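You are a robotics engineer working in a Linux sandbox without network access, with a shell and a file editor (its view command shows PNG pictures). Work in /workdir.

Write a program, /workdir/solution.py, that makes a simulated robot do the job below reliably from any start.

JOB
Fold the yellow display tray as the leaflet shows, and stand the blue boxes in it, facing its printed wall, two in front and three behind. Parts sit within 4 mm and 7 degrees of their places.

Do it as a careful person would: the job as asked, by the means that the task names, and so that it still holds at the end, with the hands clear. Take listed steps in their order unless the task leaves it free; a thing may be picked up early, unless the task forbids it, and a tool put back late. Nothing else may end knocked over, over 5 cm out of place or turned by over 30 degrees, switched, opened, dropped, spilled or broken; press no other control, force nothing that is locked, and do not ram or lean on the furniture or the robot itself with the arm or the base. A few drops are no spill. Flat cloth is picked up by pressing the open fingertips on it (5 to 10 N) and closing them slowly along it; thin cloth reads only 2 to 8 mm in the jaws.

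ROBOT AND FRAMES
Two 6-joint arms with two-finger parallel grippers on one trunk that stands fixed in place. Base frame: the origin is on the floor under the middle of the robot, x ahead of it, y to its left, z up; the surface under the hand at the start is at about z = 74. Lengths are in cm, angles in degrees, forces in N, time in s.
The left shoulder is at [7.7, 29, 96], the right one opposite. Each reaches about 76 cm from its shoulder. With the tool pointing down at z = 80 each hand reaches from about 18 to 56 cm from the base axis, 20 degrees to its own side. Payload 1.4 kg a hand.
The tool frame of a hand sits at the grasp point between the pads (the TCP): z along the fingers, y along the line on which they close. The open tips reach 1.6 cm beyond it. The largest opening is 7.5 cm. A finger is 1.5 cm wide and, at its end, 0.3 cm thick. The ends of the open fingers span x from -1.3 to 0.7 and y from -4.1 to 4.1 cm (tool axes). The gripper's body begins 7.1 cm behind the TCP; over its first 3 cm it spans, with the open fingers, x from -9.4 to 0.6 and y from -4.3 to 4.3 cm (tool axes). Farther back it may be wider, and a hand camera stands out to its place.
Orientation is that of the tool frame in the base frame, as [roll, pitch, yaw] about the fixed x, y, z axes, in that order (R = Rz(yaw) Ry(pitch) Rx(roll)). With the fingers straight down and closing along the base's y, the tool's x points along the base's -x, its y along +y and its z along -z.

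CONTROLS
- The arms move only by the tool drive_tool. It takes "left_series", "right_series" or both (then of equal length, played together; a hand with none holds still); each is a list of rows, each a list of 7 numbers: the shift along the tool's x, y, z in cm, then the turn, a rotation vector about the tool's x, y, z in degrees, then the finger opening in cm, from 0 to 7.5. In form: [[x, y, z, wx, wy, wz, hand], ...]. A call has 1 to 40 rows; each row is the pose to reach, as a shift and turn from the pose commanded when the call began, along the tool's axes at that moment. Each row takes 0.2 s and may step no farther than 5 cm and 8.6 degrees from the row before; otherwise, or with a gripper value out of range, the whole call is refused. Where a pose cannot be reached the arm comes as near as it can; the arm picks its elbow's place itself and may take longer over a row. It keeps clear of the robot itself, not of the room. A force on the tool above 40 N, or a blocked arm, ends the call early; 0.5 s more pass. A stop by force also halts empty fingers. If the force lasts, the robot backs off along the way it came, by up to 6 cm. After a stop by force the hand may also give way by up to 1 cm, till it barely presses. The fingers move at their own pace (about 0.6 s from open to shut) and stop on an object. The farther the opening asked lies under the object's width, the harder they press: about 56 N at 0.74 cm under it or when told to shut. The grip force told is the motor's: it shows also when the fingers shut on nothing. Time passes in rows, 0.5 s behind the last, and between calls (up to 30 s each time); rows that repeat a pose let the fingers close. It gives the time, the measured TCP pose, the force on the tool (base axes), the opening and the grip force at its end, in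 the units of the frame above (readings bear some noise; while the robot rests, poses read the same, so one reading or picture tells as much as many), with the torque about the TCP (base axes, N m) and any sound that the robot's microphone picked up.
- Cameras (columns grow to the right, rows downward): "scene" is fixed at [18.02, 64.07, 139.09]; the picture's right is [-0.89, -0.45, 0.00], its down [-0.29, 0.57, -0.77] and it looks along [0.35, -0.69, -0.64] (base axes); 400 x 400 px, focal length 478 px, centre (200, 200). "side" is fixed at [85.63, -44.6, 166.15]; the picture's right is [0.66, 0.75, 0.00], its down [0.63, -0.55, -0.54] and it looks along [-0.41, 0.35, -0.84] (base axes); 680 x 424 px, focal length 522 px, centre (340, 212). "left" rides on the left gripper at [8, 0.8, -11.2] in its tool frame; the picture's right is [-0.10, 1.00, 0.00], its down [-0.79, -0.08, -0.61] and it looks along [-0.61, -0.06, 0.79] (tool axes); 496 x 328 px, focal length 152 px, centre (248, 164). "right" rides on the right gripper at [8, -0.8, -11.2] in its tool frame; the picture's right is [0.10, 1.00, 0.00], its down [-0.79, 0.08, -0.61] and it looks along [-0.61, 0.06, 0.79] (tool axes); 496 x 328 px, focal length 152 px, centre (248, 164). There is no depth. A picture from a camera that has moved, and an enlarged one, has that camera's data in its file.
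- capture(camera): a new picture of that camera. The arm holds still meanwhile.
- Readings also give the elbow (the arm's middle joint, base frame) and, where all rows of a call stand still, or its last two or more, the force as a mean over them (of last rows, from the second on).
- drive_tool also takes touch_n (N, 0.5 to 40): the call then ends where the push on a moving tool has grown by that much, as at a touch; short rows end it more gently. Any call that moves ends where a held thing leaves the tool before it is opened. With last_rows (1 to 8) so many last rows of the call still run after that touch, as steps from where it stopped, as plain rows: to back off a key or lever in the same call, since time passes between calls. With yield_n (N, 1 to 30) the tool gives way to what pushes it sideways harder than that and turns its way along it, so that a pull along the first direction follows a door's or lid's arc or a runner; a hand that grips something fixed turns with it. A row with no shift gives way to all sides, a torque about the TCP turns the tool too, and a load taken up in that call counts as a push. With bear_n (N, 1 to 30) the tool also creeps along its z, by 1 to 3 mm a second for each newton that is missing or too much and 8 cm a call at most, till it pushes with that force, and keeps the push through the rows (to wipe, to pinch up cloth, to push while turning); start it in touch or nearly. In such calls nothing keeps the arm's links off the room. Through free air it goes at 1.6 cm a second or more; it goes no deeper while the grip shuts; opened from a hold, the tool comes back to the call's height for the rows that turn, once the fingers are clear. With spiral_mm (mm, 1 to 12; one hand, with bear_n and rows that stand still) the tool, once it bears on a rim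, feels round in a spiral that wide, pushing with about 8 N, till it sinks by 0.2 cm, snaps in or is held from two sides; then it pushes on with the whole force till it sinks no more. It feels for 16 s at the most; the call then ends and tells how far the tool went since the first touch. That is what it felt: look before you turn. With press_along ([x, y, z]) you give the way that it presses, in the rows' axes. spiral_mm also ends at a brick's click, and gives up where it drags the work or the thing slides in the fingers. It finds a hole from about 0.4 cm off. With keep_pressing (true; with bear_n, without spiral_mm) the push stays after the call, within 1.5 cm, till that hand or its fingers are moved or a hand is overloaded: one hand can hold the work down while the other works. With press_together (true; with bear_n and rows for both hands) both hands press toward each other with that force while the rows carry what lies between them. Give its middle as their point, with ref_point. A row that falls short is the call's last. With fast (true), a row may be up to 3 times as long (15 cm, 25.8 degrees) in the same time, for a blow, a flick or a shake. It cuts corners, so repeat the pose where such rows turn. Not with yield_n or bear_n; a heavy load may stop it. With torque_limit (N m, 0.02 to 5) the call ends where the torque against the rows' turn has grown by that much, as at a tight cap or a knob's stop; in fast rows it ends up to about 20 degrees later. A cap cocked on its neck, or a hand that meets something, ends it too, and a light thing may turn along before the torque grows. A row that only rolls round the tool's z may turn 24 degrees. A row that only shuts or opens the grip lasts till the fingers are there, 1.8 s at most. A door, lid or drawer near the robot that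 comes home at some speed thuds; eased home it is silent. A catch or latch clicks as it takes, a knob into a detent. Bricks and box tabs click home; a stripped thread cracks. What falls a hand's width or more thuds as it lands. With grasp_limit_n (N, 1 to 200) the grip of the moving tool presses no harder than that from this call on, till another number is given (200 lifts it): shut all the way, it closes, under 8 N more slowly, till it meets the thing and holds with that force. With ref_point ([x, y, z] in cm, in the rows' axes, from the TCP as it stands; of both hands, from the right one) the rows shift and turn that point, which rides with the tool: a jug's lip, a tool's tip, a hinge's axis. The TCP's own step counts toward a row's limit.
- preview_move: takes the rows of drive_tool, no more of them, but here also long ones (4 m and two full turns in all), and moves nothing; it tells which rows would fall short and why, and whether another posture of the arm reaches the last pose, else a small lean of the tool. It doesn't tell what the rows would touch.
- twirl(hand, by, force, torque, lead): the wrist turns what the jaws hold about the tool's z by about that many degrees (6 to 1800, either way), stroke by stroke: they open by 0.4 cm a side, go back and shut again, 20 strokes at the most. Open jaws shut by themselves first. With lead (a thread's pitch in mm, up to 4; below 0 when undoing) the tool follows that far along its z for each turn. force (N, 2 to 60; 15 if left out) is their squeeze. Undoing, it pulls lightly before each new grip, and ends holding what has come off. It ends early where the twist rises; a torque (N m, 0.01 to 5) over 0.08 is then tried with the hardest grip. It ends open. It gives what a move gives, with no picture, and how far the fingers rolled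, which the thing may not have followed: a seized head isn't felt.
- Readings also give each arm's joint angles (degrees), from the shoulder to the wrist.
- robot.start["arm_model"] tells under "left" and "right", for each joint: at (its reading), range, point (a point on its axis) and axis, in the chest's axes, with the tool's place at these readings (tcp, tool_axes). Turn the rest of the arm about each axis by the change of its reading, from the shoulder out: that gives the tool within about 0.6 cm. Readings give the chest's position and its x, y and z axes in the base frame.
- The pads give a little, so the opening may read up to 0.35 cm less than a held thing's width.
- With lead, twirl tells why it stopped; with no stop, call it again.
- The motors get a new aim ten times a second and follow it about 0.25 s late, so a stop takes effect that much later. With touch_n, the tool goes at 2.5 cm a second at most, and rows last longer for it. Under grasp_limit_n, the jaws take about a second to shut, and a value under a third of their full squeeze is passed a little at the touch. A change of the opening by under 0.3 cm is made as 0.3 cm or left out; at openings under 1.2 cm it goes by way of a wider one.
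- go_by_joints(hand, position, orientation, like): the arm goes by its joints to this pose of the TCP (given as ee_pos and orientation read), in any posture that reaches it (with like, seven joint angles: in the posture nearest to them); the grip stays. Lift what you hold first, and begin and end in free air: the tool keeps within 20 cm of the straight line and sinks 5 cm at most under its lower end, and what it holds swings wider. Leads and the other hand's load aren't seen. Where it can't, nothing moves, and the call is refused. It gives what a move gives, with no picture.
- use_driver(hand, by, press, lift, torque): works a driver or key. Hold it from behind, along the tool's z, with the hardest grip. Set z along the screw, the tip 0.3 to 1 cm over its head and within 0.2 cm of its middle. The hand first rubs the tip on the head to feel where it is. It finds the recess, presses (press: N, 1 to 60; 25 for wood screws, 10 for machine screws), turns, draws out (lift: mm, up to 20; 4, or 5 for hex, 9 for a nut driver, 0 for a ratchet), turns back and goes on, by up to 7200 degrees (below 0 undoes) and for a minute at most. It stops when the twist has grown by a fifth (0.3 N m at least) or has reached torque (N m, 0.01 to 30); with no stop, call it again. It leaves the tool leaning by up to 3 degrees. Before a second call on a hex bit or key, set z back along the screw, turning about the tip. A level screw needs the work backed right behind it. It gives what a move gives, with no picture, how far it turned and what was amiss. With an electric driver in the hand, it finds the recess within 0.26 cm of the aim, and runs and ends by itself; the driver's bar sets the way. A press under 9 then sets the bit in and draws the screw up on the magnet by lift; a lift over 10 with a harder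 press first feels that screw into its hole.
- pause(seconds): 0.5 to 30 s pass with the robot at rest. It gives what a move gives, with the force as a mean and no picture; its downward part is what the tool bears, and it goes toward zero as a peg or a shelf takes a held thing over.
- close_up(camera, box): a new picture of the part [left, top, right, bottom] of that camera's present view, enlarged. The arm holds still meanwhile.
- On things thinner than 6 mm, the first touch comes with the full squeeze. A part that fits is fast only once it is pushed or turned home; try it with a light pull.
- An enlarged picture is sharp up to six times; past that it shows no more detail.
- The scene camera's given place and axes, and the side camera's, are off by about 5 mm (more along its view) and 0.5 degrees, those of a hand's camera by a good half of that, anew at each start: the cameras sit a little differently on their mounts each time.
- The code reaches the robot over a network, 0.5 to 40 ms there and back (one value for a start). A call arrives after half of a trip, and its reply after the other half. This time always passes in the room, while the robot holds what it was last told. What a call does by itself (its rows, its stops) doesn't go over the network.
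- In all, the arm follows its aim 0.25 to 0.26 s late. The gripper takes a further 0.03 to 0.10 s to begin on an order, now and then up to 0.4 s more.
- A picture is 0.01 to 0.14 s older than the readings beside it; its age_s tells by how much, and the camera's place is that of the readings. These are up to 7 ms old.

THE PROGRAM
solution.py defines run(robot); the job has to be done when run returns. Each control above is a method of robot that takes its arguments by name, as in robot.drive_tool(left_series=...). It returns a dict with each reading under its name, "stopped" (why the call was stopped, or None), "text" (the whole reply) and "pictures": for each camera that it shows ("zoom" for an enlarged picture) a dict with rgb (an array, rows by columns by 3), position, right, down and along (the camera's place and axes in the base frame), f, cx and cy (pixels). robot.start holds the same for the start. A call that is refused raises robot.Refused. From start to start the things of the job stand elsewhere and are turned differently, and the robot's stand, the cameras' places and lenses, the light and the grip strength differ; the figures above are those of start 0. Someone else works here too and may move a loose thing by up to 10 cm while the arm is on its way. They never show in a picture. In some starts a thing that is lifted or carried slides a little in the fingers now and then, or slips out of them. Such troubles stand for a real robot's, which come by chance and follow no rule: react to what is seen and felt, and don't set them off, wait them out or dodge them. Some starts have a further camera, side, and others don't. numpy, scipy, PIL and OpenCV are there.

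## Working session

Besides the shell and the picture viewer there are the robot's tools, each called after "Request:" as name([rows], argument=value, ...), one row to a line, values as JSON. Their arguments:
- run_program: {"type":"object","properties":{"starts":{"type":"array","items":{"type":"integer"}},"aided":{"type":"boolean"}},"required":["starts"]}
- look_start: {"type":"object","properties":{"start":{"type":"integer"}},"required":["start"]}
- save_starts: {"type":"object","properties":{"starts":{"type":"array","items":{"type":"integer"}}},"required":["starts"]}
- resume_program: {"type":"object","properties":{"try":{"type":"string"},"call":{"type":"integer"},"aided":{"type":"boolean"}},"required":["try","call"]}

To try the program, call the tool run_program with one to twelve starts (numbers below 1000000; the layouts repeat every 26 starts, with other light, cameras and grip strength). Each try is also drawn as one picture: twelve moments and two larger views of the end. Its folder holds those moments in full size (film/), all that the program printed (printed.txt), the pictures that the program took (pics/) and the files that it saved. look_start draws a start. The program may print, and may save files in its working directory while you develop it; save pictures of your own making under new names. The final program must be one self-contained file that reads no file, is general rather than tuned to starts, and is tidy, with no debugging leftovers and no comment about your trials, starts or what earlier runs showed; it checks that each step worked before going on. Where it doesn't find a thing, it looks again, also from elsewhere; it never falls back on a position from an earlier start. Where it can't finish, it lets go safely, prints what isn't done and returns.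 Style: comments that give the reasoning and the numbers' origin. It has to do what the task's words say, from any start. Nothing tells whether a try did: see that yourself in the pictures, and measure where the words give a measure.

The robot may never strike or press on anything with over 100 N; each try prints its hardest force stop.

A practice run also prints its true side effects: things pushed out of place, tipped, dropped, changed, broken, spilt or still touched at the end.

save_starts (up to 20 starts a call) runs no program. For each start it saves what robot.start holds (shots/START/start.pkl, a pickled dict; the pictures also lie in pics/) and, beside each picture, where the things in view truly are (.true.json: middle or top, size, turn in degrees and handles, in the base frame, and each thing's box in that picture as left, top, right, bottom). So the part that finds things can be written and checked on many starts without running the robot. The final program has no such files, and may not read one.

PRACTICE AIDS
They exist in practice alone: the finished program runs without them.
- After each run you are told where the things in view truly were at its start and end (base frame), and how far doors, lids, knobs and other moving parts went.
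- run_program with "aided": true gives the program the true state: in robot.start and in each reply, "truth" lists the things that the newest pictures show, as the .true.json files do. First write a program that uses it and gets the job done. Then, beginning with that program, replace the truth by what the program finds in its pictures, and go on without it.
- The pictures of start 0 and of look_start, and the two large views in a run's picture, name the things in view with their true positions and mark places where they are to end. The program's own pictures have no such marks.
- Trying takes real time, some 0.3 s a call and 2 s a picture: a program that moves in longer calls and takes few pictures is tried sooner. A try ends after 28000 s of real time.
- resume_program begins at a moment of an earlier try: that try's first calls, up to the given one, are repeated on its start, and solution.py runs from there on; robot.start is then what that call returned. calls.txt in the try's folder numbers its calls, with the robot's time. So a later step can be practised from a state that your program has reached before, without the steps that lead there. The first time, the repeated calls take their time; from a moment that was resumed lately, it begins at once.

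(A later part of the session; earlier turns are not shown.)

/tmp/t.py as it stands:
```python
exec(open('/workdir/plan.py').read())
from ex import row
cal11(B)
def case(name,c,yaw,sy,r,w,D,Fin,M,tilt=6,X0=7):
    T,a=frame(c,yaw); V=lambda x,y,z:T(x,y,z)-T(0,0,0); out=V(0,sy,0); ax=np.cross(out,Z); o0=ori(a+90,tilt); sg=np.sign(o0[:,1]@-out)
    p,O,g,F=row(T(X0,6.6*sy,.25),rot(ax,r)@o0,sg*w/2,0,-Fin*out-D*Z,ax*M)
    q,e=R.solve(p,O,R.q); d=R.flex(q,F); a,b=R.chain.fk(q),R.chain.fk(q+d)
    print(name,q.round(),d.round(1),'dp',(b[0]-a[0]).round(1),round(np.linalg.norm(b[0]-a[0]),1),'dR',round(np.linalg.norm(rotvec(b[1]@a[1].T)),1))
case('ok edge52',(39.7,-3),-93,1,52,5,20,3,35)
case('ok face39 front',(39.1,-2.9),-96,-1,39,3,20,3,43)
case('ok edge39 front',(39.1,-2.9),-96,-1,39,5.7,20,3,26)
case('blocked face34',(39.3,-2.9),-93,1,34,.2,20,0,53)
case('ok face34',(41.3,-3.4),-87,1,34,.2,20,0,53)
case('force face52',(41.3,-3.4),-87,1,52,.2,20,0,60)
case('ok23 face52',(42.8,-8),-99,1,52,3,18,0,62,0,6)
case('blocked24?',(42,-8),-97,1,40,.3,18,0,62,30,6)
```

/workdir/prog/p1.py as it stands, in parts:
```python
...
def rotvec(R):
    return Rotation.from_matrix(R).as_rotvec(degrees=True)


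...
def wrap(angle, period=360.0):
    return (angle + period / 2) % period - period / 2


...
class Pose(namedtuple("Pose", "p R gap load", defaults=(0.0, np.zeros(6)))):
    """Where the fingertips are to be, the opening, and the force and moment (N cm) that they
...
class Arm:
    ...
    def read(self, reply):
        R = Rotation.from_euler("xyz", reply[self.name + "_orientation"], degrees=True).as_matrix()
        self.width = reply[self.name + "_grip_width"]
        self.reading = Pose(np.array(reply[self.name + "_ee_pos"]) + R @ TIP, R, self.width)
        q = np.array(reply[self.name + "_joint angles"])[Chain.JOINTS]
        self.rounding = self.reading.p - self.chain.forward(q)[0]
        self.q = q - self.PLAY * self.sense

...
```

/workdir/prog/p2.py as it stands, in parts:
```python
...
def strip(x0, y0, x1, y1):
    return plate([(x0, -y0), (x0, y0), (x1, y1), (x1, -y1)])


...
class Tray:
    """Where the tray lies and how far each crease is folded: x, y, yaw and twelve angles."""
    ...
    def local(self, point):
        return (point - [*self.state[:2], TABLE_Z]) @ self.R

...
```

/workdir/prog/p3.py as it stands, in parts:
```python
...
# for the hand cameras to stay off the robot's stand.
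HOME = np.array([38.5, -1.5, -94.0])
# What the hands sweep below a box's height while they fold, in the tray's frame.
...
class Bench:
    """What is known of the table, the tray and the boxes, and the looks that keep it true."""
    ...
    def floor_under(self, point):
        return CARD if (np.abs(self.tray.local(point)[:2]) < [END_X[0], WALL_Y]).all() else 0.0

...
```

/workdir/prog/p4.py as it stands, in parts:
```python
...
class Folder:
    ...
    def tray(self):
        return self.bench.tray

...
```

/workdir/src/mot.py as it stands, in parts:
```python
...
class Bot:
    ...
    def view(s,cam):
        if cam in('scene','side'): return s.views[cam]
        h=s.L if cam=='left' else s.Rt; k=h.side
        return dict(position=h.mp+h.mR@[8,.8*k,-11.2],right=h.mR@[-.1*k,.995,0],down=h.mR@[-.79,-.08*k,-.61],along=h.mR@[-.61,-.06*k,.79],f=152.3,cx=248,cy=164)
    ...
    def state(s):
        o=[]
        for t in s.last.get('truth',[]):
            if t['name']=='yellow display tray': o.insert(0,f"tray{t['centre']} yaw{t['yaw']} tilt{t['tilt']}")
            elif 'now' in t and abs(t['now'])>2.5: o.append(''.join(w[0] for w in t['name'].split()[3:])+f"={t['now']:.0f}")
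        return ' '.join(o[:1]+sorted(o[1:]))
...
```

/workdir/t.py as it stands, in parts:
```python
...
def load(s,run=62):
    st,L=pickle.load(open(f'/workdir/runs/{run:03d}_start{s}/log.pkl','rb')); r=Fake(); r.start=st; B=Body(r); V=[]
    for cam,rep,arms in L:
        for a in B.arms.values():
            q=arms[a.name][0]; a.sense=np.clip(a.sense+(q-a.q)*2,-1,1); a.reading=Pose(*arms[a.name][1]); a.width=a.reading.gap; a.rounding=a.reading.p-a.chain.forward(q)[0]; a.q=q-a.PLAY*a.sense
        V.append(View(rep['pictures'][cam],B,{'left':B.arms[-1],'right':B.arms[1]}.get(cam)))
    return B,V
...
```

```bash
cd /workdir && cat prog/p4.py prog/p5.py
```

```text
# ---------------------------------------------------------------- folding

def finger_at(point, R, side, gap, force=(0, 0, 0), moment=(0, 0, 0), width=None, edge=0.0):
    """The pose that puts one finger's end at a point and loads it there: the finger that lies
    toward side. width is the jaws' true opening where card holds them apart."""
    width = gap if width is None else width
    lever = np.sign(R[:, 1] @ side) * width / 2 * R[:, 1] + edge * R[:, 0]
    return Pose(point - lever, R, gap, np.r_[force, np.cross(lever, force) + moment])


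class Folder:
    """The folding moves, all written for the right hand in the tray's frame and mirrored.

    A crease springs back to about 0.6 * (its largest angle - 15), so whatever has to stand by
    itself is folded to 150 degrees or more first."""

    ACROSS = facing(90, 6)   # jaws along the tray; the slight tilt sets the pads' corners down
    ALONG = facing(180, 6)   # jaws across the tray
    CORNER = 0.45            # from the middle of a finger's end to that corner

    # Ways of the finger nearer the tray's middle round an end wall, as (distance beyond the end's
    # crease, height, roll, opening, force outward, force upward).
    # Under the bent flap, then up and in till the outer wall stands against the ears:
    LIFT = [(9.3, 0.7, 38, 0, -0.5, 0), (6.6, 0.7, 38, 0, -2, 0), (6.2, 2.2, 35, 0, -1, 1.5),
            (5.3, 3.8, 28, 0, -1.5, 1.5), (4, 5.2, 22, 0, -2, 1.5), (2.1, 6.2, 15, 0, -2.5, 1),
            (-0.4, 6.5, 10, 0, -3.5, 0)]
    # Of the two creases on top the outer is the stiffer, and gives only to a push right by it:
    BREAK = [(-0.7, 6.1, 10, 0, -6, -12), (-1.1, 5.3, 10, 0, -3, -16), (-1.8, 4, 10, 0, 2, -8),
             (-1.8, 5.5, 10, 0, 0, -2), (0, 7.2, 20, 0, -2, 0), (2.2, 7.5, 30, 0, -1, 0),
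             (5.5, 7, 38, 0, 0, 0), (5.5, 9, 38, 4.4, 0, 0)]
    # One finger rolls the inner wall down while the other backs the outer wall:
    ROLL = [(2, 8, 38, 4.4, -1, 0), (-1, 7.2, 36, 4.6, -1.5, -1.5), (-2.8, 5.6, 30, 4.6, -1.5, -2),
            (-3.2, 4.2, 18, 4.4, -1, -3), (-3.2, 2.2, 0, 3.7, 0, -2)]
    # The jaws shut while they rise a little, which keeps the tabs from jamming on the floor:
    SQUEEZE = ([(-2.2, 2.2, 2, 2.5, 0, -1)] * 2 + [(-1.4, 2.4, 4, 1.6, 0, 0)] * 2
               + [(-0.85, 2.6, 2, 0.9, 0, 0)] * 2 + [(-0.55, 2.6, 0, 0.3, 0, 0)] * 4
               + [(-0.55, 1.6, -4, 0.3, 0, -12)] * 2)

    def __init__(self, bench, porter):
        self.bench, self.porter, self.body, self.arms = bench, porter, bench.body, bench.arms

    @property
    def tray(self):
        return self.bench.tray

    def move(self, sx, poses, **how):
        self.body.move({self.arms[sx]: [self.tray.pose(sx, pose) for pose in poses]}, **how)

    def travel(self, sx, pose):
        self.body.travel({self.arms[sx]: self.tray.pose(sx, pose)})

    def reaches(self, sx, pose, room=5.0):
        return self.arms[sx].reaches(self.tray.pose(sx, pose), room=room)

    def lag(self, sx):
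        """Where the fingertips are, from where they were sent, in the mirrored tray's frame."""
        arm = self.arms[sx]
        return (arm.now.p - arm.aim.p) @ self.tray.R * [sx, 1, 1]

    def look(self, sx, R, options=()):
        """Look at the tray from over one end, and at whether a box has been put in the way."""
        arm, bench = self.arms[sx], self.bench
        pose = self.tray.pose(sx, Pose(np.array([14.0, -1.0, 13.0]), R))
        if not arm.reaches(pose):
            pose = Tray(HOME).pose(sx, Pose(np.array([14.0, 0.0, 15.0]), R))
        if arm.aim.p[2] < TABLE_Z + 6.5:
            bench.rise(arm)
        self.body.travel({arm: pose})
        view = self.body.look(arm)
        bench.see_tray([view], options)
        if find_boxes([view], self.elbow_room(), bench.boxes, 1):
            bench.count_boxes()

    def elbow_room(self):
        return footprint([self.tray.point(part) for part in ELBOW_ROOM])

    def at_home(self, slack=1.0):
        return (np.abs(self.tray.state[:3] - HOME) < slack * np.array([1.2, 2.0, 3.0])).all()

    def make_room(self):
        """See that the tray is at home, with no box in the hands' way."""
        for attempt in range(6):
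            if self.at_home(1 if 0 < attempt < 3 else 2):
                self.porter.clear(self.elbow_room())
                return
            self.slide_home()
        raise Trouble("the tray would not slide")

    def slide_home(self):
        """Both hands press on the floor and draw the tray along: the pads grip the card better
        than the card grips the table."""
        start = self.tray.state
        stages = [Tray(np.r_[start[:3] + t * (HOME - start[:3]), start[3:]])
                  for t in np.linspace(0, 1, 9)]
        swept = footprint([part for stage in stages for part in stage.parts()])
        self.porter.clear(distance_map(swept) < 1.5)
        near = -4.0 if start[Tray.WALLS[-1]] < 5 else -1.0
        paths = {}
        for sx, arm in self.arms.items():
            ways = ([stage.pose(sx, Pose(np.array([6.5, near, 0.3]), facing(90, tilt, 15)))
                     for stage in stages] for tilt in (5, 15, 25, 35))
            way = next((way for way in ways if arm.reaches(way[0].raised(11), *way)), None)
            if not way:
                raise Trouble("the tray is out of reach")
            run = way[-1].p - way[0].p
            drag = np.r_[3 * run / max(np.linalg.norm(run), 3) - 8 * Z, 0, 0, 0]
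            paths[arm] = ([way[0].raised(11), way[0].raised(1.5), way[0],
                           way[0]._replace(load=drag * [0, 0, 1, 0, 0, 0])]
                          + [pose._replace(load=drag) for pose in way[1:]] + [way[-1]] * 2)
        low = [arm for arm in paths if arm.aim.p[2] < OVER_BOXES - 1]
        if low:
            self.bench.rise(*low)
        self.body.travel({arm: path[0] for arm, path in paths.items()})
        self.body.move({arm: path[1:2] for arm, path in paths.items()}, step=2.0)
        self.body.move({arm: path[2:] for arm, path in paths.items()}, step=0.7)
        self.bench.rise(*paths)
        self.look(1, self.ACROSS)

    def hold(self, sx, x, y):
        """Pin the floor with shut fingers, unless they do so already."""
        arm = self.arms[sx]
        pose = Pose(np.array([x, y, 0.3]), facing(90, 5, 15))
        if arm.aim.load[2] < -10 and np.linalg.norm(arm.aim.p - self.tray.pose(sx, pose).p) < 1:
            return
        if arm.aim.p[2] < TABLE_Z + 9:
            self.bench.rise(arm)
        self.travel(sx, pose.raised(11))
        self.move(sx, [pose.raised(1.5)], step=2.0)
        self.move(sx, [pose, pose._replace(load=np.r_[-20 * Z, 0, 0, 0])], step=0.7)

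    def pinch_up(self, sx, crease, out, R, length, angle, roll, stiffness):
        """Lift a panel that lies too low to get a finger under. One finger pins the card just
        inside the crease, the other is drawn against the panel's edge, and the hand rolls about
        the first. stiffness (N cm a radian) is the moment that the roll is given."""
        arm, axis = self.arms[sx], np.cross(out, Z)
        pin, span = crease - 0.9 * out, length * cos(angle) + 0.9
        gap = min(7.4, span + 0.8)
        heel = 4.0 if angle < 4 else 0.0  # N on the outer finger, lest it ride over the edge

        def at(point, turn, gap, force=(0, 0, 0), moment=0.0, width=None):
            return finger_at(point, rot(axis, turn) @ R, -out, gap, force, moment * axis, width,
                             self.CORNER)

        def pinned():
            hand = arm.now
            ends = [self.tray.local(hand.p + hand.R @ [self.CORNER, s * arm.width / 2, 0])
                    * [sx, 1, 0] + CARD * Z for s in SIDES]
            return min(ends, key=lambda end: end @ out)

        down = -(20 + heel) * Z
        self.travel(sx, at(pin + 7 * Z, -2, gap))
        self.move(sx, [at(pin + 1.5 * Z, -2, gap)], step=2.0)
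        self.move(sx, [at(pin, -2, gap), at(pin, -2, gap, down, -heel * gap)], step=0.8)
        self.move(sx, [at(pin, -2, 0.0, down, -heel * span, span)] * 6, grip=12)
        width = arm.width
        if width < span - 1.0:  # the finger missed the edge
            roll = 0
        else:
            while not self.reaches(sx, at(pin, roll, 0.0, width=width), 6) and roll > 10:
                roll -= 1
            self.move(sx, [at(pin, r, 0.0, (-3 * out - 20 * Z) * np.interp(angle + r, [30, 60], [1, 0.7]),
                              stiffness * np.radians(min(r + 2, 0.4 * (angle + r) + 7)), width)
                           for r in np.linspace(0, roll, 8)], turn=4.0)
        # Opening while rolling back, still pinning, lets the panel go without shoving the tray.
        width, pin = arm.width, pinned()
        gaps = np.linspace(width, min(7.4, max(width + 2.5, span - 0.5)), 6)
        self.move(sx, [at(pin, r, g, -8 * Z) for r, g in zip(np.linspace(roll, roll / 2, 6), gaps)][1:],
                  turn=7.0)
        pin = pinned()
        self.move(sx, [at(pin, roll / 2, gaps[-1]), at(pin + Z, roll / 2, gaps[-1]),
                       at(pin + 7 * Z, 0, gaps[-1])], step=2.0)

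    def flap_height(self, sx):
        """How high the underside of an end flap's free edge is."""
        return self.tray.end_parts(sx)[2][4:, 2].min()

    def bend_flap(self, sx):
        """Crease an end flap while the blank is flat, so that a finger can get under it later."""
        inner = Tray.ENDS[sx][2]
        self.pinch_up(sx, np.array([16.9, 0, CARD]), X, self.ACROSS, 5.6,
                      max(0, self.tray.state[inner]), 52, 35)
        self.look(sx, self.ACROSS, [(inner, [20, 0, 10, 30])])

    def raise_wall(self, sy):
        """Take a long wall one stage further, with the right hand while the left one holds."""
        wall = Tray.WALLS[sy]
        angle = max(0, self.tray.state[wall])
        # The fingers are wedges that widen away from the robot: the back wall must pass them.
        self.hold(-1, 8, -2.5 if sy > 0 else 1)
        ears = []
        if angle < 21:
            self.pinch_up(1, np.array([7, sy * WALL_Y, CARD]), sy * Y, self.ALONG, WALL, angle,
                          28 if angle < 6 else 52, 55)
        elif angle < 58:
            self.wring_wall(sy, angle)
        else:
            self.press_wall_over(sy, angle)
            ears = [(Tray.EARS[sx, sy], [-35, -15, 0]) for sx in SIDES]  # the ends push them out
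        self.look(1, self.ALONG, [(wall, np.arange(0, 101, 10))] + ears)

    def wring_wall(self, sy, angle):
        """Gather a half-raised wall upright between the jaws and roll it on to 140 degrees."""
        out, crease = sy * Y, np.array([7, sy * WALL_Y, CARD / 2])
        axis, pin = np.cross(out, Z), crease - 0.9 * out + CARD / 2 * Z
        gap = min(7.4, WALL * cos(angle) + 2)

        def at(point, turn, gap, push=0.0):
            return finger_at(point, rot(axis, turn) @ self.ALONG, -out, gap, -push * Z, edge=self.CORNER)

        def astride(turn, share=1.0, gap=0.6, height=1.3):
            moment = share * 55 * np.radians(0.4 * (turn + 88) + 7) * axis
            return finger_at(crease + height * rot(axis, turn) @ Z, rot(axis, turn) @ self.ALONG,
                             -out, gap, moment=moment, width=0, edge=self.CORNER)

        self.travel(1, at(pin + 7 * Z, 0, gap))
        self.move(1, [at(pin, 0, gap), at(pin, 0, gap, 12)]
                  + [at(pin + 0.4 * out, turn, g, 12)
                     for g, turn in zip(np.linspace(gap - 1.5, 0.6, 8), (4, 8, 10, 10, 10, 8, 6, 4))]
                  + [at(pin + 0.4 * out, 4, 0.6, 6)] * 2, grip=40)
        if self.arms[1].width > 1.5:
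            raise Trouble("a long wall did not come upright in the jaws")
        roll = next((r for r in range(55, 20, -1) if self.reaches(1, astride(r))), 20)
        self.move(1, [astride(r) for r in np.linspace(4, roll, 9)], turn=6.0)
        self.move(1, [astride(roll + t * (-8 - roll), 1 - t) for t in np.linspace(0, 1, 9)]
                  + [astride(-8, 0, 2.5)] * 2 + [astride(-8, 0, 2.5, 7)], step=2.0, turn=8.0)

    def press_wall_over(self, sy, angle):
        """Push a standing wall on to 150 degrees with a fingertip, so that it comes back upright.
        From 137 degrees on its ears bear on the end flaps, which takes some 20 N more."""
        out, crease, radius = sy * Y, np.array([6, sy * WALL_Y, CARD / 2]), 4.4
        last, lead = 150 if angle < 78 else 153, np.zeros(3)

        def at(turn, moment=0.0, shift=np.zeros(3)):
            along, push = out * cos(turn) + Z * sin(turn), Z * cos(turn) - out * sin(turn)
            force = moment / radius * (push - 0.3 * along * np.clip((turn - 90) / 20, 0, 1))
            return finger_at(crease + radius * along - CARD / 2 * push + shift, self.ALONG, out, 3.2,
                             force, edge=self.CORNER)

        self.travel(1, at(angle - 15, 0, 4 * Z))
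        self.move(1, [at(angle - 15)])
        for turn in (95, 110, 122, 134, 142, 146, last):
            moment = 55 * np.radians(min(turn - angle, 0.4 * turn + 7))
            self.move(1, [at(turn, moment * np.interp(turn, [134, 148], [0.6, 1.6]), lead)])
            lead = lead - 0.7 * out * (out @ (self.lag(1) + lead))  # keeps the tip on its arc
        self.move(1, [at(turn, 0.67 * max(0, turn - 83)) for turn in np.linspace(last, 75, 8)[1:]]
                  + [at(75, 0, 4 * Z)], step=1.5)

    def turn_ear(self, sx, sy):
        """Take an ear by its end from above and swing it to 162 degrees."""
        arm, ear = self.arms[sx], Tray.EARS[sx, sy]
        radius, height = (5.2, 2.4) if sy < 0 else (5.4, 2.7)
        crease = np.array([EAR_X, sy * WALL_Y, CARD / 2 + height])

        def at(turn, gap=0.0, bent=0.0, hand_turn=None):
            hand_turn = turn if hand_turn is None else hand_turn
            load = np.r_[0, 0, -1.0 * (gap == 0 and turn > 40), 0, 0, -sy * 8 * np.radians(bent)]
            return Pose(crease + radius * rot(Z, -sy * turn) @ X,
                        facing(90 + sy * (90 - hand_turn)), gap, load)

        self.hold(-sx, 6.5, -0.6)
        angle = self.tray.state[ear]
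        # Wide jaws gather an ear that points farther out than the wrist can turn.
        first = next((t for t in np.arange(max(0, angle), 90, 2) if self.reaches(sx, at(t), 3)), 0)
        wide = at(max(angle + 10, -25) if angle < 0 else angle, 6.5, hand_turn=first)
        self.travel(sx, wide.raised(6))
        self.move(sx, [wide, at(max(angle, first - 10), 3, hand_turn=first)] + [at(first)] * 9, grip=15)
        reached = first
        for stage in (np.linspace(max(first, 15), 90, 6), (105, 120, 140, 162)):
            self.move(sx, [at(turn, bent=0.4 * turn + 9) for turn in stage])
            if not 0.1 < arm.width < 0.8:
                break
            reached = stage[-1]
        self.move(sx, [at(turn, bent=max(0, turn - 80)) for turn in np.linspace(stage[-1], 85, 7)]
                  + [at(83, 2.5)] * 3 + [at(83, 2.5).raised(6)])
        self.look(sx, self.ACROSS, [(ear, [max(angle, 0.57 * (reached - 15)), angle, -35, 0, 25])])

    def close_end(self, sx):
        """Raise an end wall, roll its inner wall over the ears and press the tabs home."""
        arm, end = self.arms[sx], Tray.ENDS[sx]

        def way(*points):  # 0.2 cm further out allows for the finger's thickness
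            return [finger_at(np.array([END_X[0] + out + 0.2, 0, up]), facing(90, 5, roll), -X, gap,
                              (push_out, 0, push_up))
                    for out, up, roll, gap, push_out, push_up in points]

        self.hold(-sx, 6.5, -0.6)
        if self.tray.state[end[0]] < 80:
            self.travel(sx, *way((12.5, 11, 35, 0, 0, 0)))
            self.move(sx, way((12.5, 2.5, 35, 0, 0, 0)), step=2.0)
            self.move(sx, way((12.5, 0.7, 35, 0, 0, 0), *self.LIFT), grip=40)
            self.move(sx, way(*self.BREAK))
            self.move(sx, way(*self.ROLL))
            self.move(sx, way(*self.SQUEEZE))
            self.body.move({arm: [arm.now._replace(gap=0.3)] * 2})  # unload before letting go
            height = self.tray.local(arm.now.p)[2]
            self.move(sx, way(*[(-2, height, 0, 3.5, 0, 0)] * 2, (-2, 12, 0, 3.5, 0, 0)))
            self.look(sx, self.ACROSS, [(end, [(90, 75, 105), (50, 50, 55), (50, 10, 30), (0, 0, 20)])])
        if self.tray.state[end[0]] >= 80 and self.press_home(sx):
            held = end + [Tray.EARS[sx, sy] for sy in SIDES]
            if self.tray.locked[Tray.ENDS[-sx][0]]:
                held += Tray.WALLS.values()
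            self.tray.state[held], self.tray.locked[held] = 90, True
        self.look(sx, self.ALONG, [] if self.tray.locked[end[0]] else [(end, [(90, 75, 105), (50, 50, 55)])])

    def press_home(self, sx):
        """Press on an end wall's top, a little harder each time, till its tabs click. The fingers'
        ends lie across the wall, which is the way that they slip off least."""
        arm = self.arms[sx]
        top = Pose(np.array([END_X[0] - 0.35, 0, 5.5]), facing(180), 1.5)
        self.travel(sx, top.raised(4))
        self.move(sx, [top.raised(0.8)])
        lead = np.zeros(3)
        for push in (4, 9, 14, 18, 22):
            lead = (lead - 0.7 * (self.lag(sx) + lead)) * [1, 1, 0]
            self.move(sx, [top._replace(p=top.p + lead, load=np.r_[-push * Z, 0, 0, 0])], step=0.4)
            if self.lag(sx)[2] < -0.8 or push >= 18 and self.clicks() >= 2:
                break
        self.bench.rise(arm)
        return self.clicks() >= 2

    def clicks(self):
        """The tabs that have clicked since the last end was locked; an end has two."""
        locked = sum(self.tray.locked[Tray.ENDS[sx][0]] for sx in SIDES)
        return self.body.heard.count("click") - 2 * locked


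# ---------------------------------------------------------------- the job

class Job:
    def __init__(self, robot):
        self.refused = robot.Refused
        self.bench = Bench(robot)
        self.porter = Porter(self.bench)
        self.folder = Folder(self.bench, self.porter)

    def let_go(self):
        """Set down what the hands hold, unload and open them, and lift them clear."""
        bench = self.bench
        for arm in bench.arms.values():
            if arm.aim.load[2] == Porter.WEIGHT and arm.width > 3:
                while arm.aim.p[2] > max(TABLE_Z + 1, arm.now.p[2] - 0.7):
                    bench.body.move({arm: [arm.aim.raised(-1)]}, step=0.5)
            gap = min(7.5, arm.width + 1.2) if arm.width > 0.1 else 0.0
            bench.body.move({arm: [arm.now._replace(gap=arm.aim.gap)] + [arm.now._replace(gap=gap)] * 3})
        bench.park(*bench.arms.values())

    def until(self, what, done, step, tries):
        """Repeat a step till it is done. After any trouble, let go and look at everything anew."""
        why = "it did not hold"
        for _ in range(tries):
            if done():
                return
            try:
                step()
            except (Trouble, self.refused) as trouble:
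                why = str(trouble)
                print(f"{what}: {why}; looking again")
                self.let_go()
                self.bench.count_boxes()
        if not done():
            raise Trouble(f"{what} and all after it: {why}")

    def fold(self):
        folder, tray = self.folder, self.bench.tray

        def with_room(step, *sides):
            return lambda: (folder.make_room(), step(*sides))

        for sx in SIDES:
            self.until("creasing an end flap", lambda: folder.flap_height(sx) > 1.45,
                       with_room(folder.bend_flap, sx), 8)
        for sy in SIDES:
            self.until("raising a long wall", lambda: tray.state[Tray.WALLS[sy]] > 85,
                       with_room(folder.raise_wall, sy), 12)
        for sx, sy in itertools.product((-1, 1), repeat=2):
            self.until("folding an ear in", lambda: tray.state[Tray.EARS[sx, sy]] > 70,
                       with_room(folder.turn_ear, sx, sy), 5)
        for sx in SIDES:
            self.until("locking an end wall", lambda: tray.locked[Tray.ENDS[sx][0]],
                       with_room(folder.close_end, sx), 5)

    def misfit(self, box, index):
        """How far a box is from a place, as a share of the 4 mm and 7 degrees allowed."""
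        place = self.bench.place(index)
        return max(np.linalg.norm((box.middle - place.middle)[:2]) / 0.4,
                   abs(wrap(box.yaw - place.yaw, 180)) / 7, 0 if box.standing else np.inf)

    def next_place(self, misfit=0.55):
        """The first place in the leaflet's order that no box fills well."""
        return next((index for index in range(len(PLACES))
                     if min(self.misfit(box, index) for box in self.bench.boxes) > misfit), None)

    def fill_next(self):
        bench, porter, index = self.bench, self.porter, self.next_place()
        place = bench.place(index)
        loose = [box for box in bench.boxes
                 if all(self.misfit(box, i) > 3 for i in range(len(PLACES)) if i != index)]
        loose.sort(key=lambda box: (not bench.floor_under(box.middle),
                                    np.linalg.norm(box.middle - place.middle)))
        if not porter.carry(loose[0], lambda: [bench.place(index)]):
            porter.set_aside(loose[0], footprint([]))

    def run(self):
        self.bench.survey()
        self.fold()
        self.until("standing the boxes in the tray", lambda: self.next_place() is None,
                   self.fill_next, 25)
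        self.bench.park(*self.bench.arms.values())


def run(robot):
    job = Job(robot)
    try:
        job.run()
        print("Done: the tray is locked and the five boxes stand in their places.")
    except (Trouble, robot.Refused) as trouble:
        print(f"Not done: {trouble}")
        job.let_go()
```

```bash
cd /workdir && cat t.py dev.py o.py; tail -30 solution.py; ls runs | tail -5; ls runs/$(ls runs | tail -1)
```

```text
import pickle,time,sys
from dev import grid,truth,bright
for f in sorted(__import__('glob').glob('/workdir/prog/p[0-9].py')): exec(compile(open(f).read(),f,'exec'))
np.set_printoptions(precision=2,suppress=True,linewidth=190)
class Fake: pass
def load(s,run=62):
    st,L=pickle.load(open(f'/workdir/runs/{run:03d}_start{s}/log.pkl','rb')); r=Fake(); r.start=st; B=Body(r); V=[]
    for cam,rep,arms in L:
        for a in B.arms.values():
            q=arms[a.name][0]; a.sense=np.clip(a.sense+(q-a.q)*2,-1,1); a.reading=Pose(*arms[a.name][1]); a.width=a.reading.gap; a.rounding=a.reading.p-a.chain.forward(q)[0]; a.q=q-a.PLAY*a.sense
        V.append(View(rep['pictures'][cam],B,{'left':B.arms[-1],'right':B.arms[1]}.get(cam)))
    return B,V
PAL=np.array([[0,0,0],[200,200,200],[40,140,60],[240,200,0],[0,60,255]],np.uint8)
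def draw(v,parts,im=None,S=1,col=(255,0,0)):
    if im is None: im=cv2.resize(bright(v.rgb,.8),None,fx=S,fy=S,interpolation=cv2.INTER_CUBIC)
    for p in parts:
        if v.depth(p).min()>1: cv2.polylines(im,[cv2.convexHull(np.round(((v.pixels(p)+.5)*S-.5)*16).astype(np.int32))],True,col,1,cv2.LINE_AA,4)
    return im
def loadcal(s):
    B,V=load(s); E,st=pickle.load(open(f'runs/062_start{s}/cal.pkl','rb'))
    for a,e in zip(B.arms.values(),E): a.errors=e
    H=[v for v in V if v.arm]
    for v in H: v.place_camera()
    return B,H,Tray(st)
import numpy as np,cv2,pickle,json,glob
from PIL import Image
def proj(p,P):
    d=np.asarray(P,float)-p['position']
    z=d@p['along']
    return np.stack([p['cx']+p['f']*(d@p['right'])/z,p['cy']+p['f']*(d@p['down'])/z],-1)
def ortho(p,c,yaw,w,h,S,z):
    u,v=np.meshgrid((np.arange(int(w*S))+.5)/S-w/2,h/2-(np.arange(int(h*S))+.5)/S)
    a=np.radians(yaw)
    P=np.stack([c[0]+u*np.cos(a)-v*np.sin(a),c[1]+u*np.sin(a)+v*np.cos(a),u*0+z],-1)
    q=(proj(p,P)-.5).astype(np.float32)
    return cv2.remap(p['rgb'],q[...,0],q[...,1],cv2.INTER_CUBIC)
def start(s): return pickle.load(open(f'/workdir/shots/{s}/start.pkl','rb'))
def truth(s):
    T={}
    for f in glob.glob(f'/workdir/shots/{s}/pics/*.true.json'):
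        for t in json.load(open(f))['things']: T[(t['name'],tuple(t['centre']))]=t
    return list(T.values())
def grid(ims,n,name='/workdir/pics/m.png',w=None):
    if w: ims=[cv2.resize(i,(w,int(i.shape[0]*w/i.shape[1])),interpolation=cv2.INTER_AREA if w<i.shape[1] else cv2.INTER_CUBIC) for i in ims]
    H=max(i.shape[0] for i in ims);W=max(i.shape[1] for i in ims)
    o=np.zeros((H*((len(ims)+n-1)//n),W*n,3),np.uint8)
    for k,i in enumerate(ims): o[k//n*H:k//n*H+i.shape[0],k%n*W:k%n*W+i.shape[1]]=i[...,:3]
    Image.fromarray(o).save(name)
import os
def lastrun(k=-1): return '/workdir/runs/'+sorted(os.listdir('/workdir/runs'),key=lambda n:int(n.split('_')[0]))[k]
def run(n): return glob.glob(f'/workdir/runs/{n:03d}_*')[0]
def log(n=None): return pickle.load(open((lastrun() if n is None else run(n))+'/log.pkl','rb'))
def bright(i,g=.6): return (255*(i/255.)**g).astype(np.uint8)
import sys
from dev import *
r=lastrun(); print(r); import re; print(re.sub(r' ?(\by\[[^]]*\]|, 74.1| tilt0)','',open(r+'/out.txt').read()))
try:
    L=log(); n=int(sys.argv[1]) if len(sys.argv)>1 else 4
    grid([bright(p['rgb'][67:333] if p['rgb'].shape[0]==p['rgb'].shape[1] else p['rgb'],.8) for p in L],n,w=int(sys.argv[2]) if len(sys.argv)>2 else 400)
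except Exception as e: print(e)
import pickle
exec(open('/workdir/prog/p1.py').read())
def run(robot):
    B=Body(robot); LOG=[]
    park=lambda a: Pose(np.array([29.,-36*a.sx,92]),facing(0))
    B.travel({a:park(a) for a in B.arms.values()})
    for cam in robot.start['pictures']:
        if cam in('scene','side'):
            r=B.take(robot.capture(camera=cam)); LOG.append((cam,r,{a.name:(a.q,tuple(a.reading)) for a in B.arms.values()}))
    for a in B.arms.values():
        for x,y,z,h,t,r in [(36,26,91,25,0,0),(47,27,90,5,15,0),(47,16,87,85,5,-10),(44,8,86,90,10,-30),(40,10,93,15,10,0),(37,6,86,0,32,0),(40,2,86,-40,10,10),(39,10,86,0,5,30),(40,16,86,0,8,-15)]:
            p=Pose(np.array([x,-y*a.sx,z],float),facing(h*a.sx,t,r*a.sx))
            if not a.reaches(p): print('no',a.name,x,y,z); continue
            B.travel({a:p}); r=B.take(robot.capture(camera=a.name)); LOG.append((a.name,r,{a.name:(a.q,tuple(a.reading)) for a in B.arms.values()}))
        B.travel({a:park(a)})
    pickle.dump((robot.start,LOG),open('log.pkl','wb'))
062_start1
062_start2
062_start4
062_start7
062_start9
cal.pkl
calls.txt
film
film.png
log.pkl
pics
printed.txt
solution.py
```

```bash
cd /workdir && df -h . | tail -1; du -sh runs; ls runs/062_start9/pics | head -8; head -8 runs/062_start9/calls.txt | cut -c1-200
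```

```text
/dev/vda        252G  2.1G   80G   3% /
559M	runs
000_left.json
000_left.png
000_right.json
000_right.png
000_scene.json
000_scene.png
000_side.json
000_side.png
1 2.4 s drive_tool
2 2.5 s capture
3 2.5 s capture
4 4.3 s drive_tool
5 4.3 s capture
6 6.1 s drive_tool
7 6.1 s capture
8 10.7 s drive_tool
```

```bash
cd /workdir && sed -i 's/^HOME = np.array(\[38.5, -1.5, -94.0\])/HOME = np.array([36.5, -1.5, -94.0])/' prog/p3.py && grep -n "^HOME" prog/p3.py
cat > hooks.py <<'EOF'


# ================= DEV HOOKS =================
import pickle, time, traceback, glob
np.set_printoptions(precision=2, suppress=True, linewidth=200)
class Spy:
    def __init__(s, robot, n0):
        s.r=robot; s.start=robot.start; s.Refused=robot.Refused; s.n=n0; s.t=0; s.truth=robot.start.get('truth'); s.last=robot.start
    def __getattr__(s, name):
        f=getattr(s.r,name)
        def g(**k):
            rep=f(**k); s.n+=1; s.t=rep.get('time',s.t); s.truth=rep.get('truth'); s.last=rep
            if rep.get('stopped') and 'left the tool' not in rep['stopped']: LOG('   STOP',rep['stopped'][:160])
            elif 'out of reach' in rep['text']: LOG('   TEXT',[l for l in rep['text'].split('\n') if 'out of reach' in l][0][:200])
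            if rep.get('heard'): LOG('   heard',rep['heard'])
            if name=='drive_tool': TRACE.append((s.n,s.t,rep.get('stopped'),{a:rep[a] for a in rep if a.startswith(('left_','right_'))},s.truth))
            return rep
        return g
OUT=None; SPY=None; VIEWS=[]; STATES={}; TRACE=[]; DEPTH=[0]; FOLLOWS=[]
def LOG(*a):
    print(f'{SPY.n:4d} {SPY.t:5.0f}', *a, file=OUT, flush=True)
def true_tray(T):
    st=np.full(15,np.nan)
    for t in T or []:
        n=t['name']
        if n=='yellow display tray': st[:2]=t['centre'][:2]; st[2]=t['yaw']
        elif n.startswith('yellow display tray') and 'now' in t:
            w=n.split()[3:]
            if w[0] in('front','back'): st[Tray.WALLS[1 if w[0]=='back' else -1]]=t['now']
            else:
                sx=1 if w[0]=='right' else -1
                if w[2]=='ear': st[Tray.EARS[sx,1 if w[1]=='back' else -1]]=t['now']
                else: st[Tray.ENDS[sx][{'outer':0,'wall':1,'inner':2}[w[1]]]]=t['now']
    return st
def fmt(st):
    f=lambda v:' '.join('-' if np.isnan(x) else f'{x:.0f}' for x in v)
    return f'({st[0]:.1f} {st[1]:.1f} {st[2]:.1f}) W {f(st[3:5])} E {f(st[5:9])} R {f(st[9:12])} L {f(st[12:])}'
def true_boxes(T):
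    st=true_tray(T)
    if np.isnan(st[0]): return []
    tr=Tray(st[:3])
    return [(tr.local(np.array(t['centre'])),wrap(t['yaw']-st[2]),t.get('tilt',0)) for t in T if t['name']=='cistern block box']
def snapshot(job):
    b=job.bench
    return dict(arms={k:{n:(tuple(v) if isinstance(v,Pose) else v) for n,v in vars(a).items() if n in('errors','sense','sent','aim','aim_q','q')} for k,a in b.arms.items()},
      heard=b.body.heard,tray=b.tray.state.copy(),locked=b.tray.locked.copy(),open=b.open,boxes=[dict(vars(x)) for x in b.boxes],
      start={k:(list(v) if k=='pictures' else v) for k,v in SPY.start.items()})
def restore(job,S):
    b=job.bench
    for k,a in b.arms.items():
        for n,v in S['arms'][k].items(): setattr(a,n,Pose(*v) if n in('sent','aim') else v)
    b.body.heard=S['heard']; b.tray=Tray(S['tray']); b.tray.locked=S['locked']; b.open=S['open']; b.boxes=[]
    for d in S['boxes']:
        x=Box(d['middle'],d['R']); vars(x).update(d); b.boxes.append(x)
def bfmt(b): return f'[{b.middle[0]:.1f} {b.middle[1]:.1f} {b.middle[2]-74:.1f} y{b.yaw:.0f}{"" if b.standing else " LYING"}{" r" if b.read else ""}]'
def hook(cls,name,before=None,after=None):
    f=getattr(cls,name) if isinstance(cls,type) else cls[name]
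    def g(*a,**k):
        if before: before(*a,**k)
        r=f(*a,**k)
        if after: after(r,*a,**k)
        return r
    if isinstance(cls,type): setattr(cls,name,staticmethod(g) if isinstance(cls.__dict__[name],staticmethod) else g)
    else: cls[name]=g
_run=run
def run(robot):
    global OUT,SPY,print
    OUT=open('out.txt','w'); S=None
    if RESUME:
        S=pickle.load(open(glob.glob(f'/workdir/runs/{RESUME[0]}*')[0]+'/states.pkl','rb'))[RESUME[1]]
    SPY=Spy(robot,RESUME[1] if RESUME else 0); J=[]
    if S:
        SPY.start={**S['start'],**{k:v for k,v in robot.start.items() if k not in('arm_model','pictures')}}
    def made(r,job,*a):
        J.append(job)
        if S:
            restore(job,S); Bench.survey=lambda self:None
    hook(Job,'__init__',after=made)
    def mark(name):
        def f(self,*a,**k):
            STATES.setdefault(SPY.n,snapshot(J[0])); LOG(name,*[bfmt(x) if isinstance(x,Box) else x for x in a if isinstance(x,(int,Box))])
        return f
    for n in 'slide_home bend_flap raise_wall turn_ear close_end press_home'.split(): hook(Folder,n,mark(n))
    hook(Folder,'make_room',lambda *a:STATES.setdefault(SPY.n,snapshot(J[0])))
    hook(Job,'fill_next',lambda *a:STATES.setdefault(SPY.n,snapshot(J[0])))
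    hook(Porter,'carry',mark('carry')); hook(Job,'let_go',lambda *a:LOG('LET GO'))
    def viewed(r,v,*a):
        v.id=len(VIEWS); VIEWS.append(dict(n=SPY.n,rgb=cv2.imencode('.png',v.rgb.astype(np.uint8))[1],kind=cv2.imencode('.png',v.kind)[1],truth=SPY.truth,v=v))
    hook(View,'__init__',after=viewed)
    def follow0(t,views,options=()): FOLLOWS.append(dict(n=SPY.n,state=t.state.copy(),locked=t.locked.copy(),views=[v.id for v in views],options=options))
    def follow1(r,t,views,options=()):
        tt=true_tray(SPY.truth); d=t.state-tt; FOLLOWS[-1]['after']=t.state.copy()
        bad=np.nanmax(np.r_[0,np.abs(d[3:])])>4
        if not r or options or bad or VERBOSE: LOG(f'   v{views[-1].id}','see ' if r else 'FAIL',fmt(t.state), '' if np.isnan(d[0]) else f'| d {d[:3].round(1)}')
        if SPY.truth and (bad or not r): LOG('       true',fmt(tt))
    hook(Tray,'follow',follow0,follow1)
    hook(globals(),'calibrate',after=lambda r,*a:LOG('calibrate',r))
    hook(Bench,'count_boxes',after=lambda r,b,*a:LOG('boxes',*[bfmt(x) for x in b.boxes]))
    def measured(r,p,box,view):
        tr=p.bench.tray; loc=tr.local(box.middle); TB=true_boxes(SPY.truth); s=''
        if TB:
            t=min(TB,key=lambda t:np.linalg.norm(t[0][:2]-loc[:2])); s=f'true {t[0][:2]} {t[1]:.1f}'+(f' tilt {t[2]}' if t[2]>2 else '')
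        if not r or VERBOSE or p.bench.floor_under(box.middle): LOG(f'   v{view.id} measure',r,f'{loc[:2]} {wrap(box.yaw-tr.yaw):.1f}','r' if box.read else '',s)
    hook(Porter,'measure',after=measured)
    hook(Porter,'as_held',after=lambda r,g,v:r is g or LOG(f'   v{v.id} slid',r.p-g.p,rotvec(r.R@g.R.T)))
    for h in EXTRA: h(J)
    import builtins
    def print(*a,**k):
        builtins.print(*a,**k)
        if 'file' not in k: LOG('PRINT',*a)
    t0=time.process_time()
    try: _run(SPY)
    except Exception: LOG(traceback.format_exc())
    LOG('END cpu',round(time.process_time()-t0))
    for d in VIEWS:
        v=d.pop('v'); d.update(f=v.f,centre=v.centre,origin=v.origin,axes=v.axes,arm=v.arm and v.arm.sx,hand=v.arm and tuple(v.hand))
    STATES[-1]=snapshot(J[0])
    pickle.dump(STATES,open('states.pkl','wb')); pickle.dump((VIEWS,FOLLOWS,TRACE),open('views.pkl','wb'))
RESUME=None; VERBOSE=False; EXTRA=[]
EOF
cat > mk.sh <<'EOF'
#!/bin/bash
# mk.sh final | mk.sh dev ['python lines']
cd /workdir
python3 - "$@" <<'PY'
import sys
parts=[open(f'prog/p{i}.py').read().strip('\n') for i in range(1,6)]
s='\n\n\n'.join(parts)+'\n'
if sys.argv[1]=='dev': s+=open('hooks.py').read()+'\n'.join(sys.argv[2:])+'\n'
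compile(s,'solution.py','exec'); open('solution.py','w').write(s)
PY
EOF
chmod +x mk.sh; ./mk.sh dev 'VERBOSE=True'
```

```text
5:HOME = np.array([36.5, -1.5, -94.0])
```

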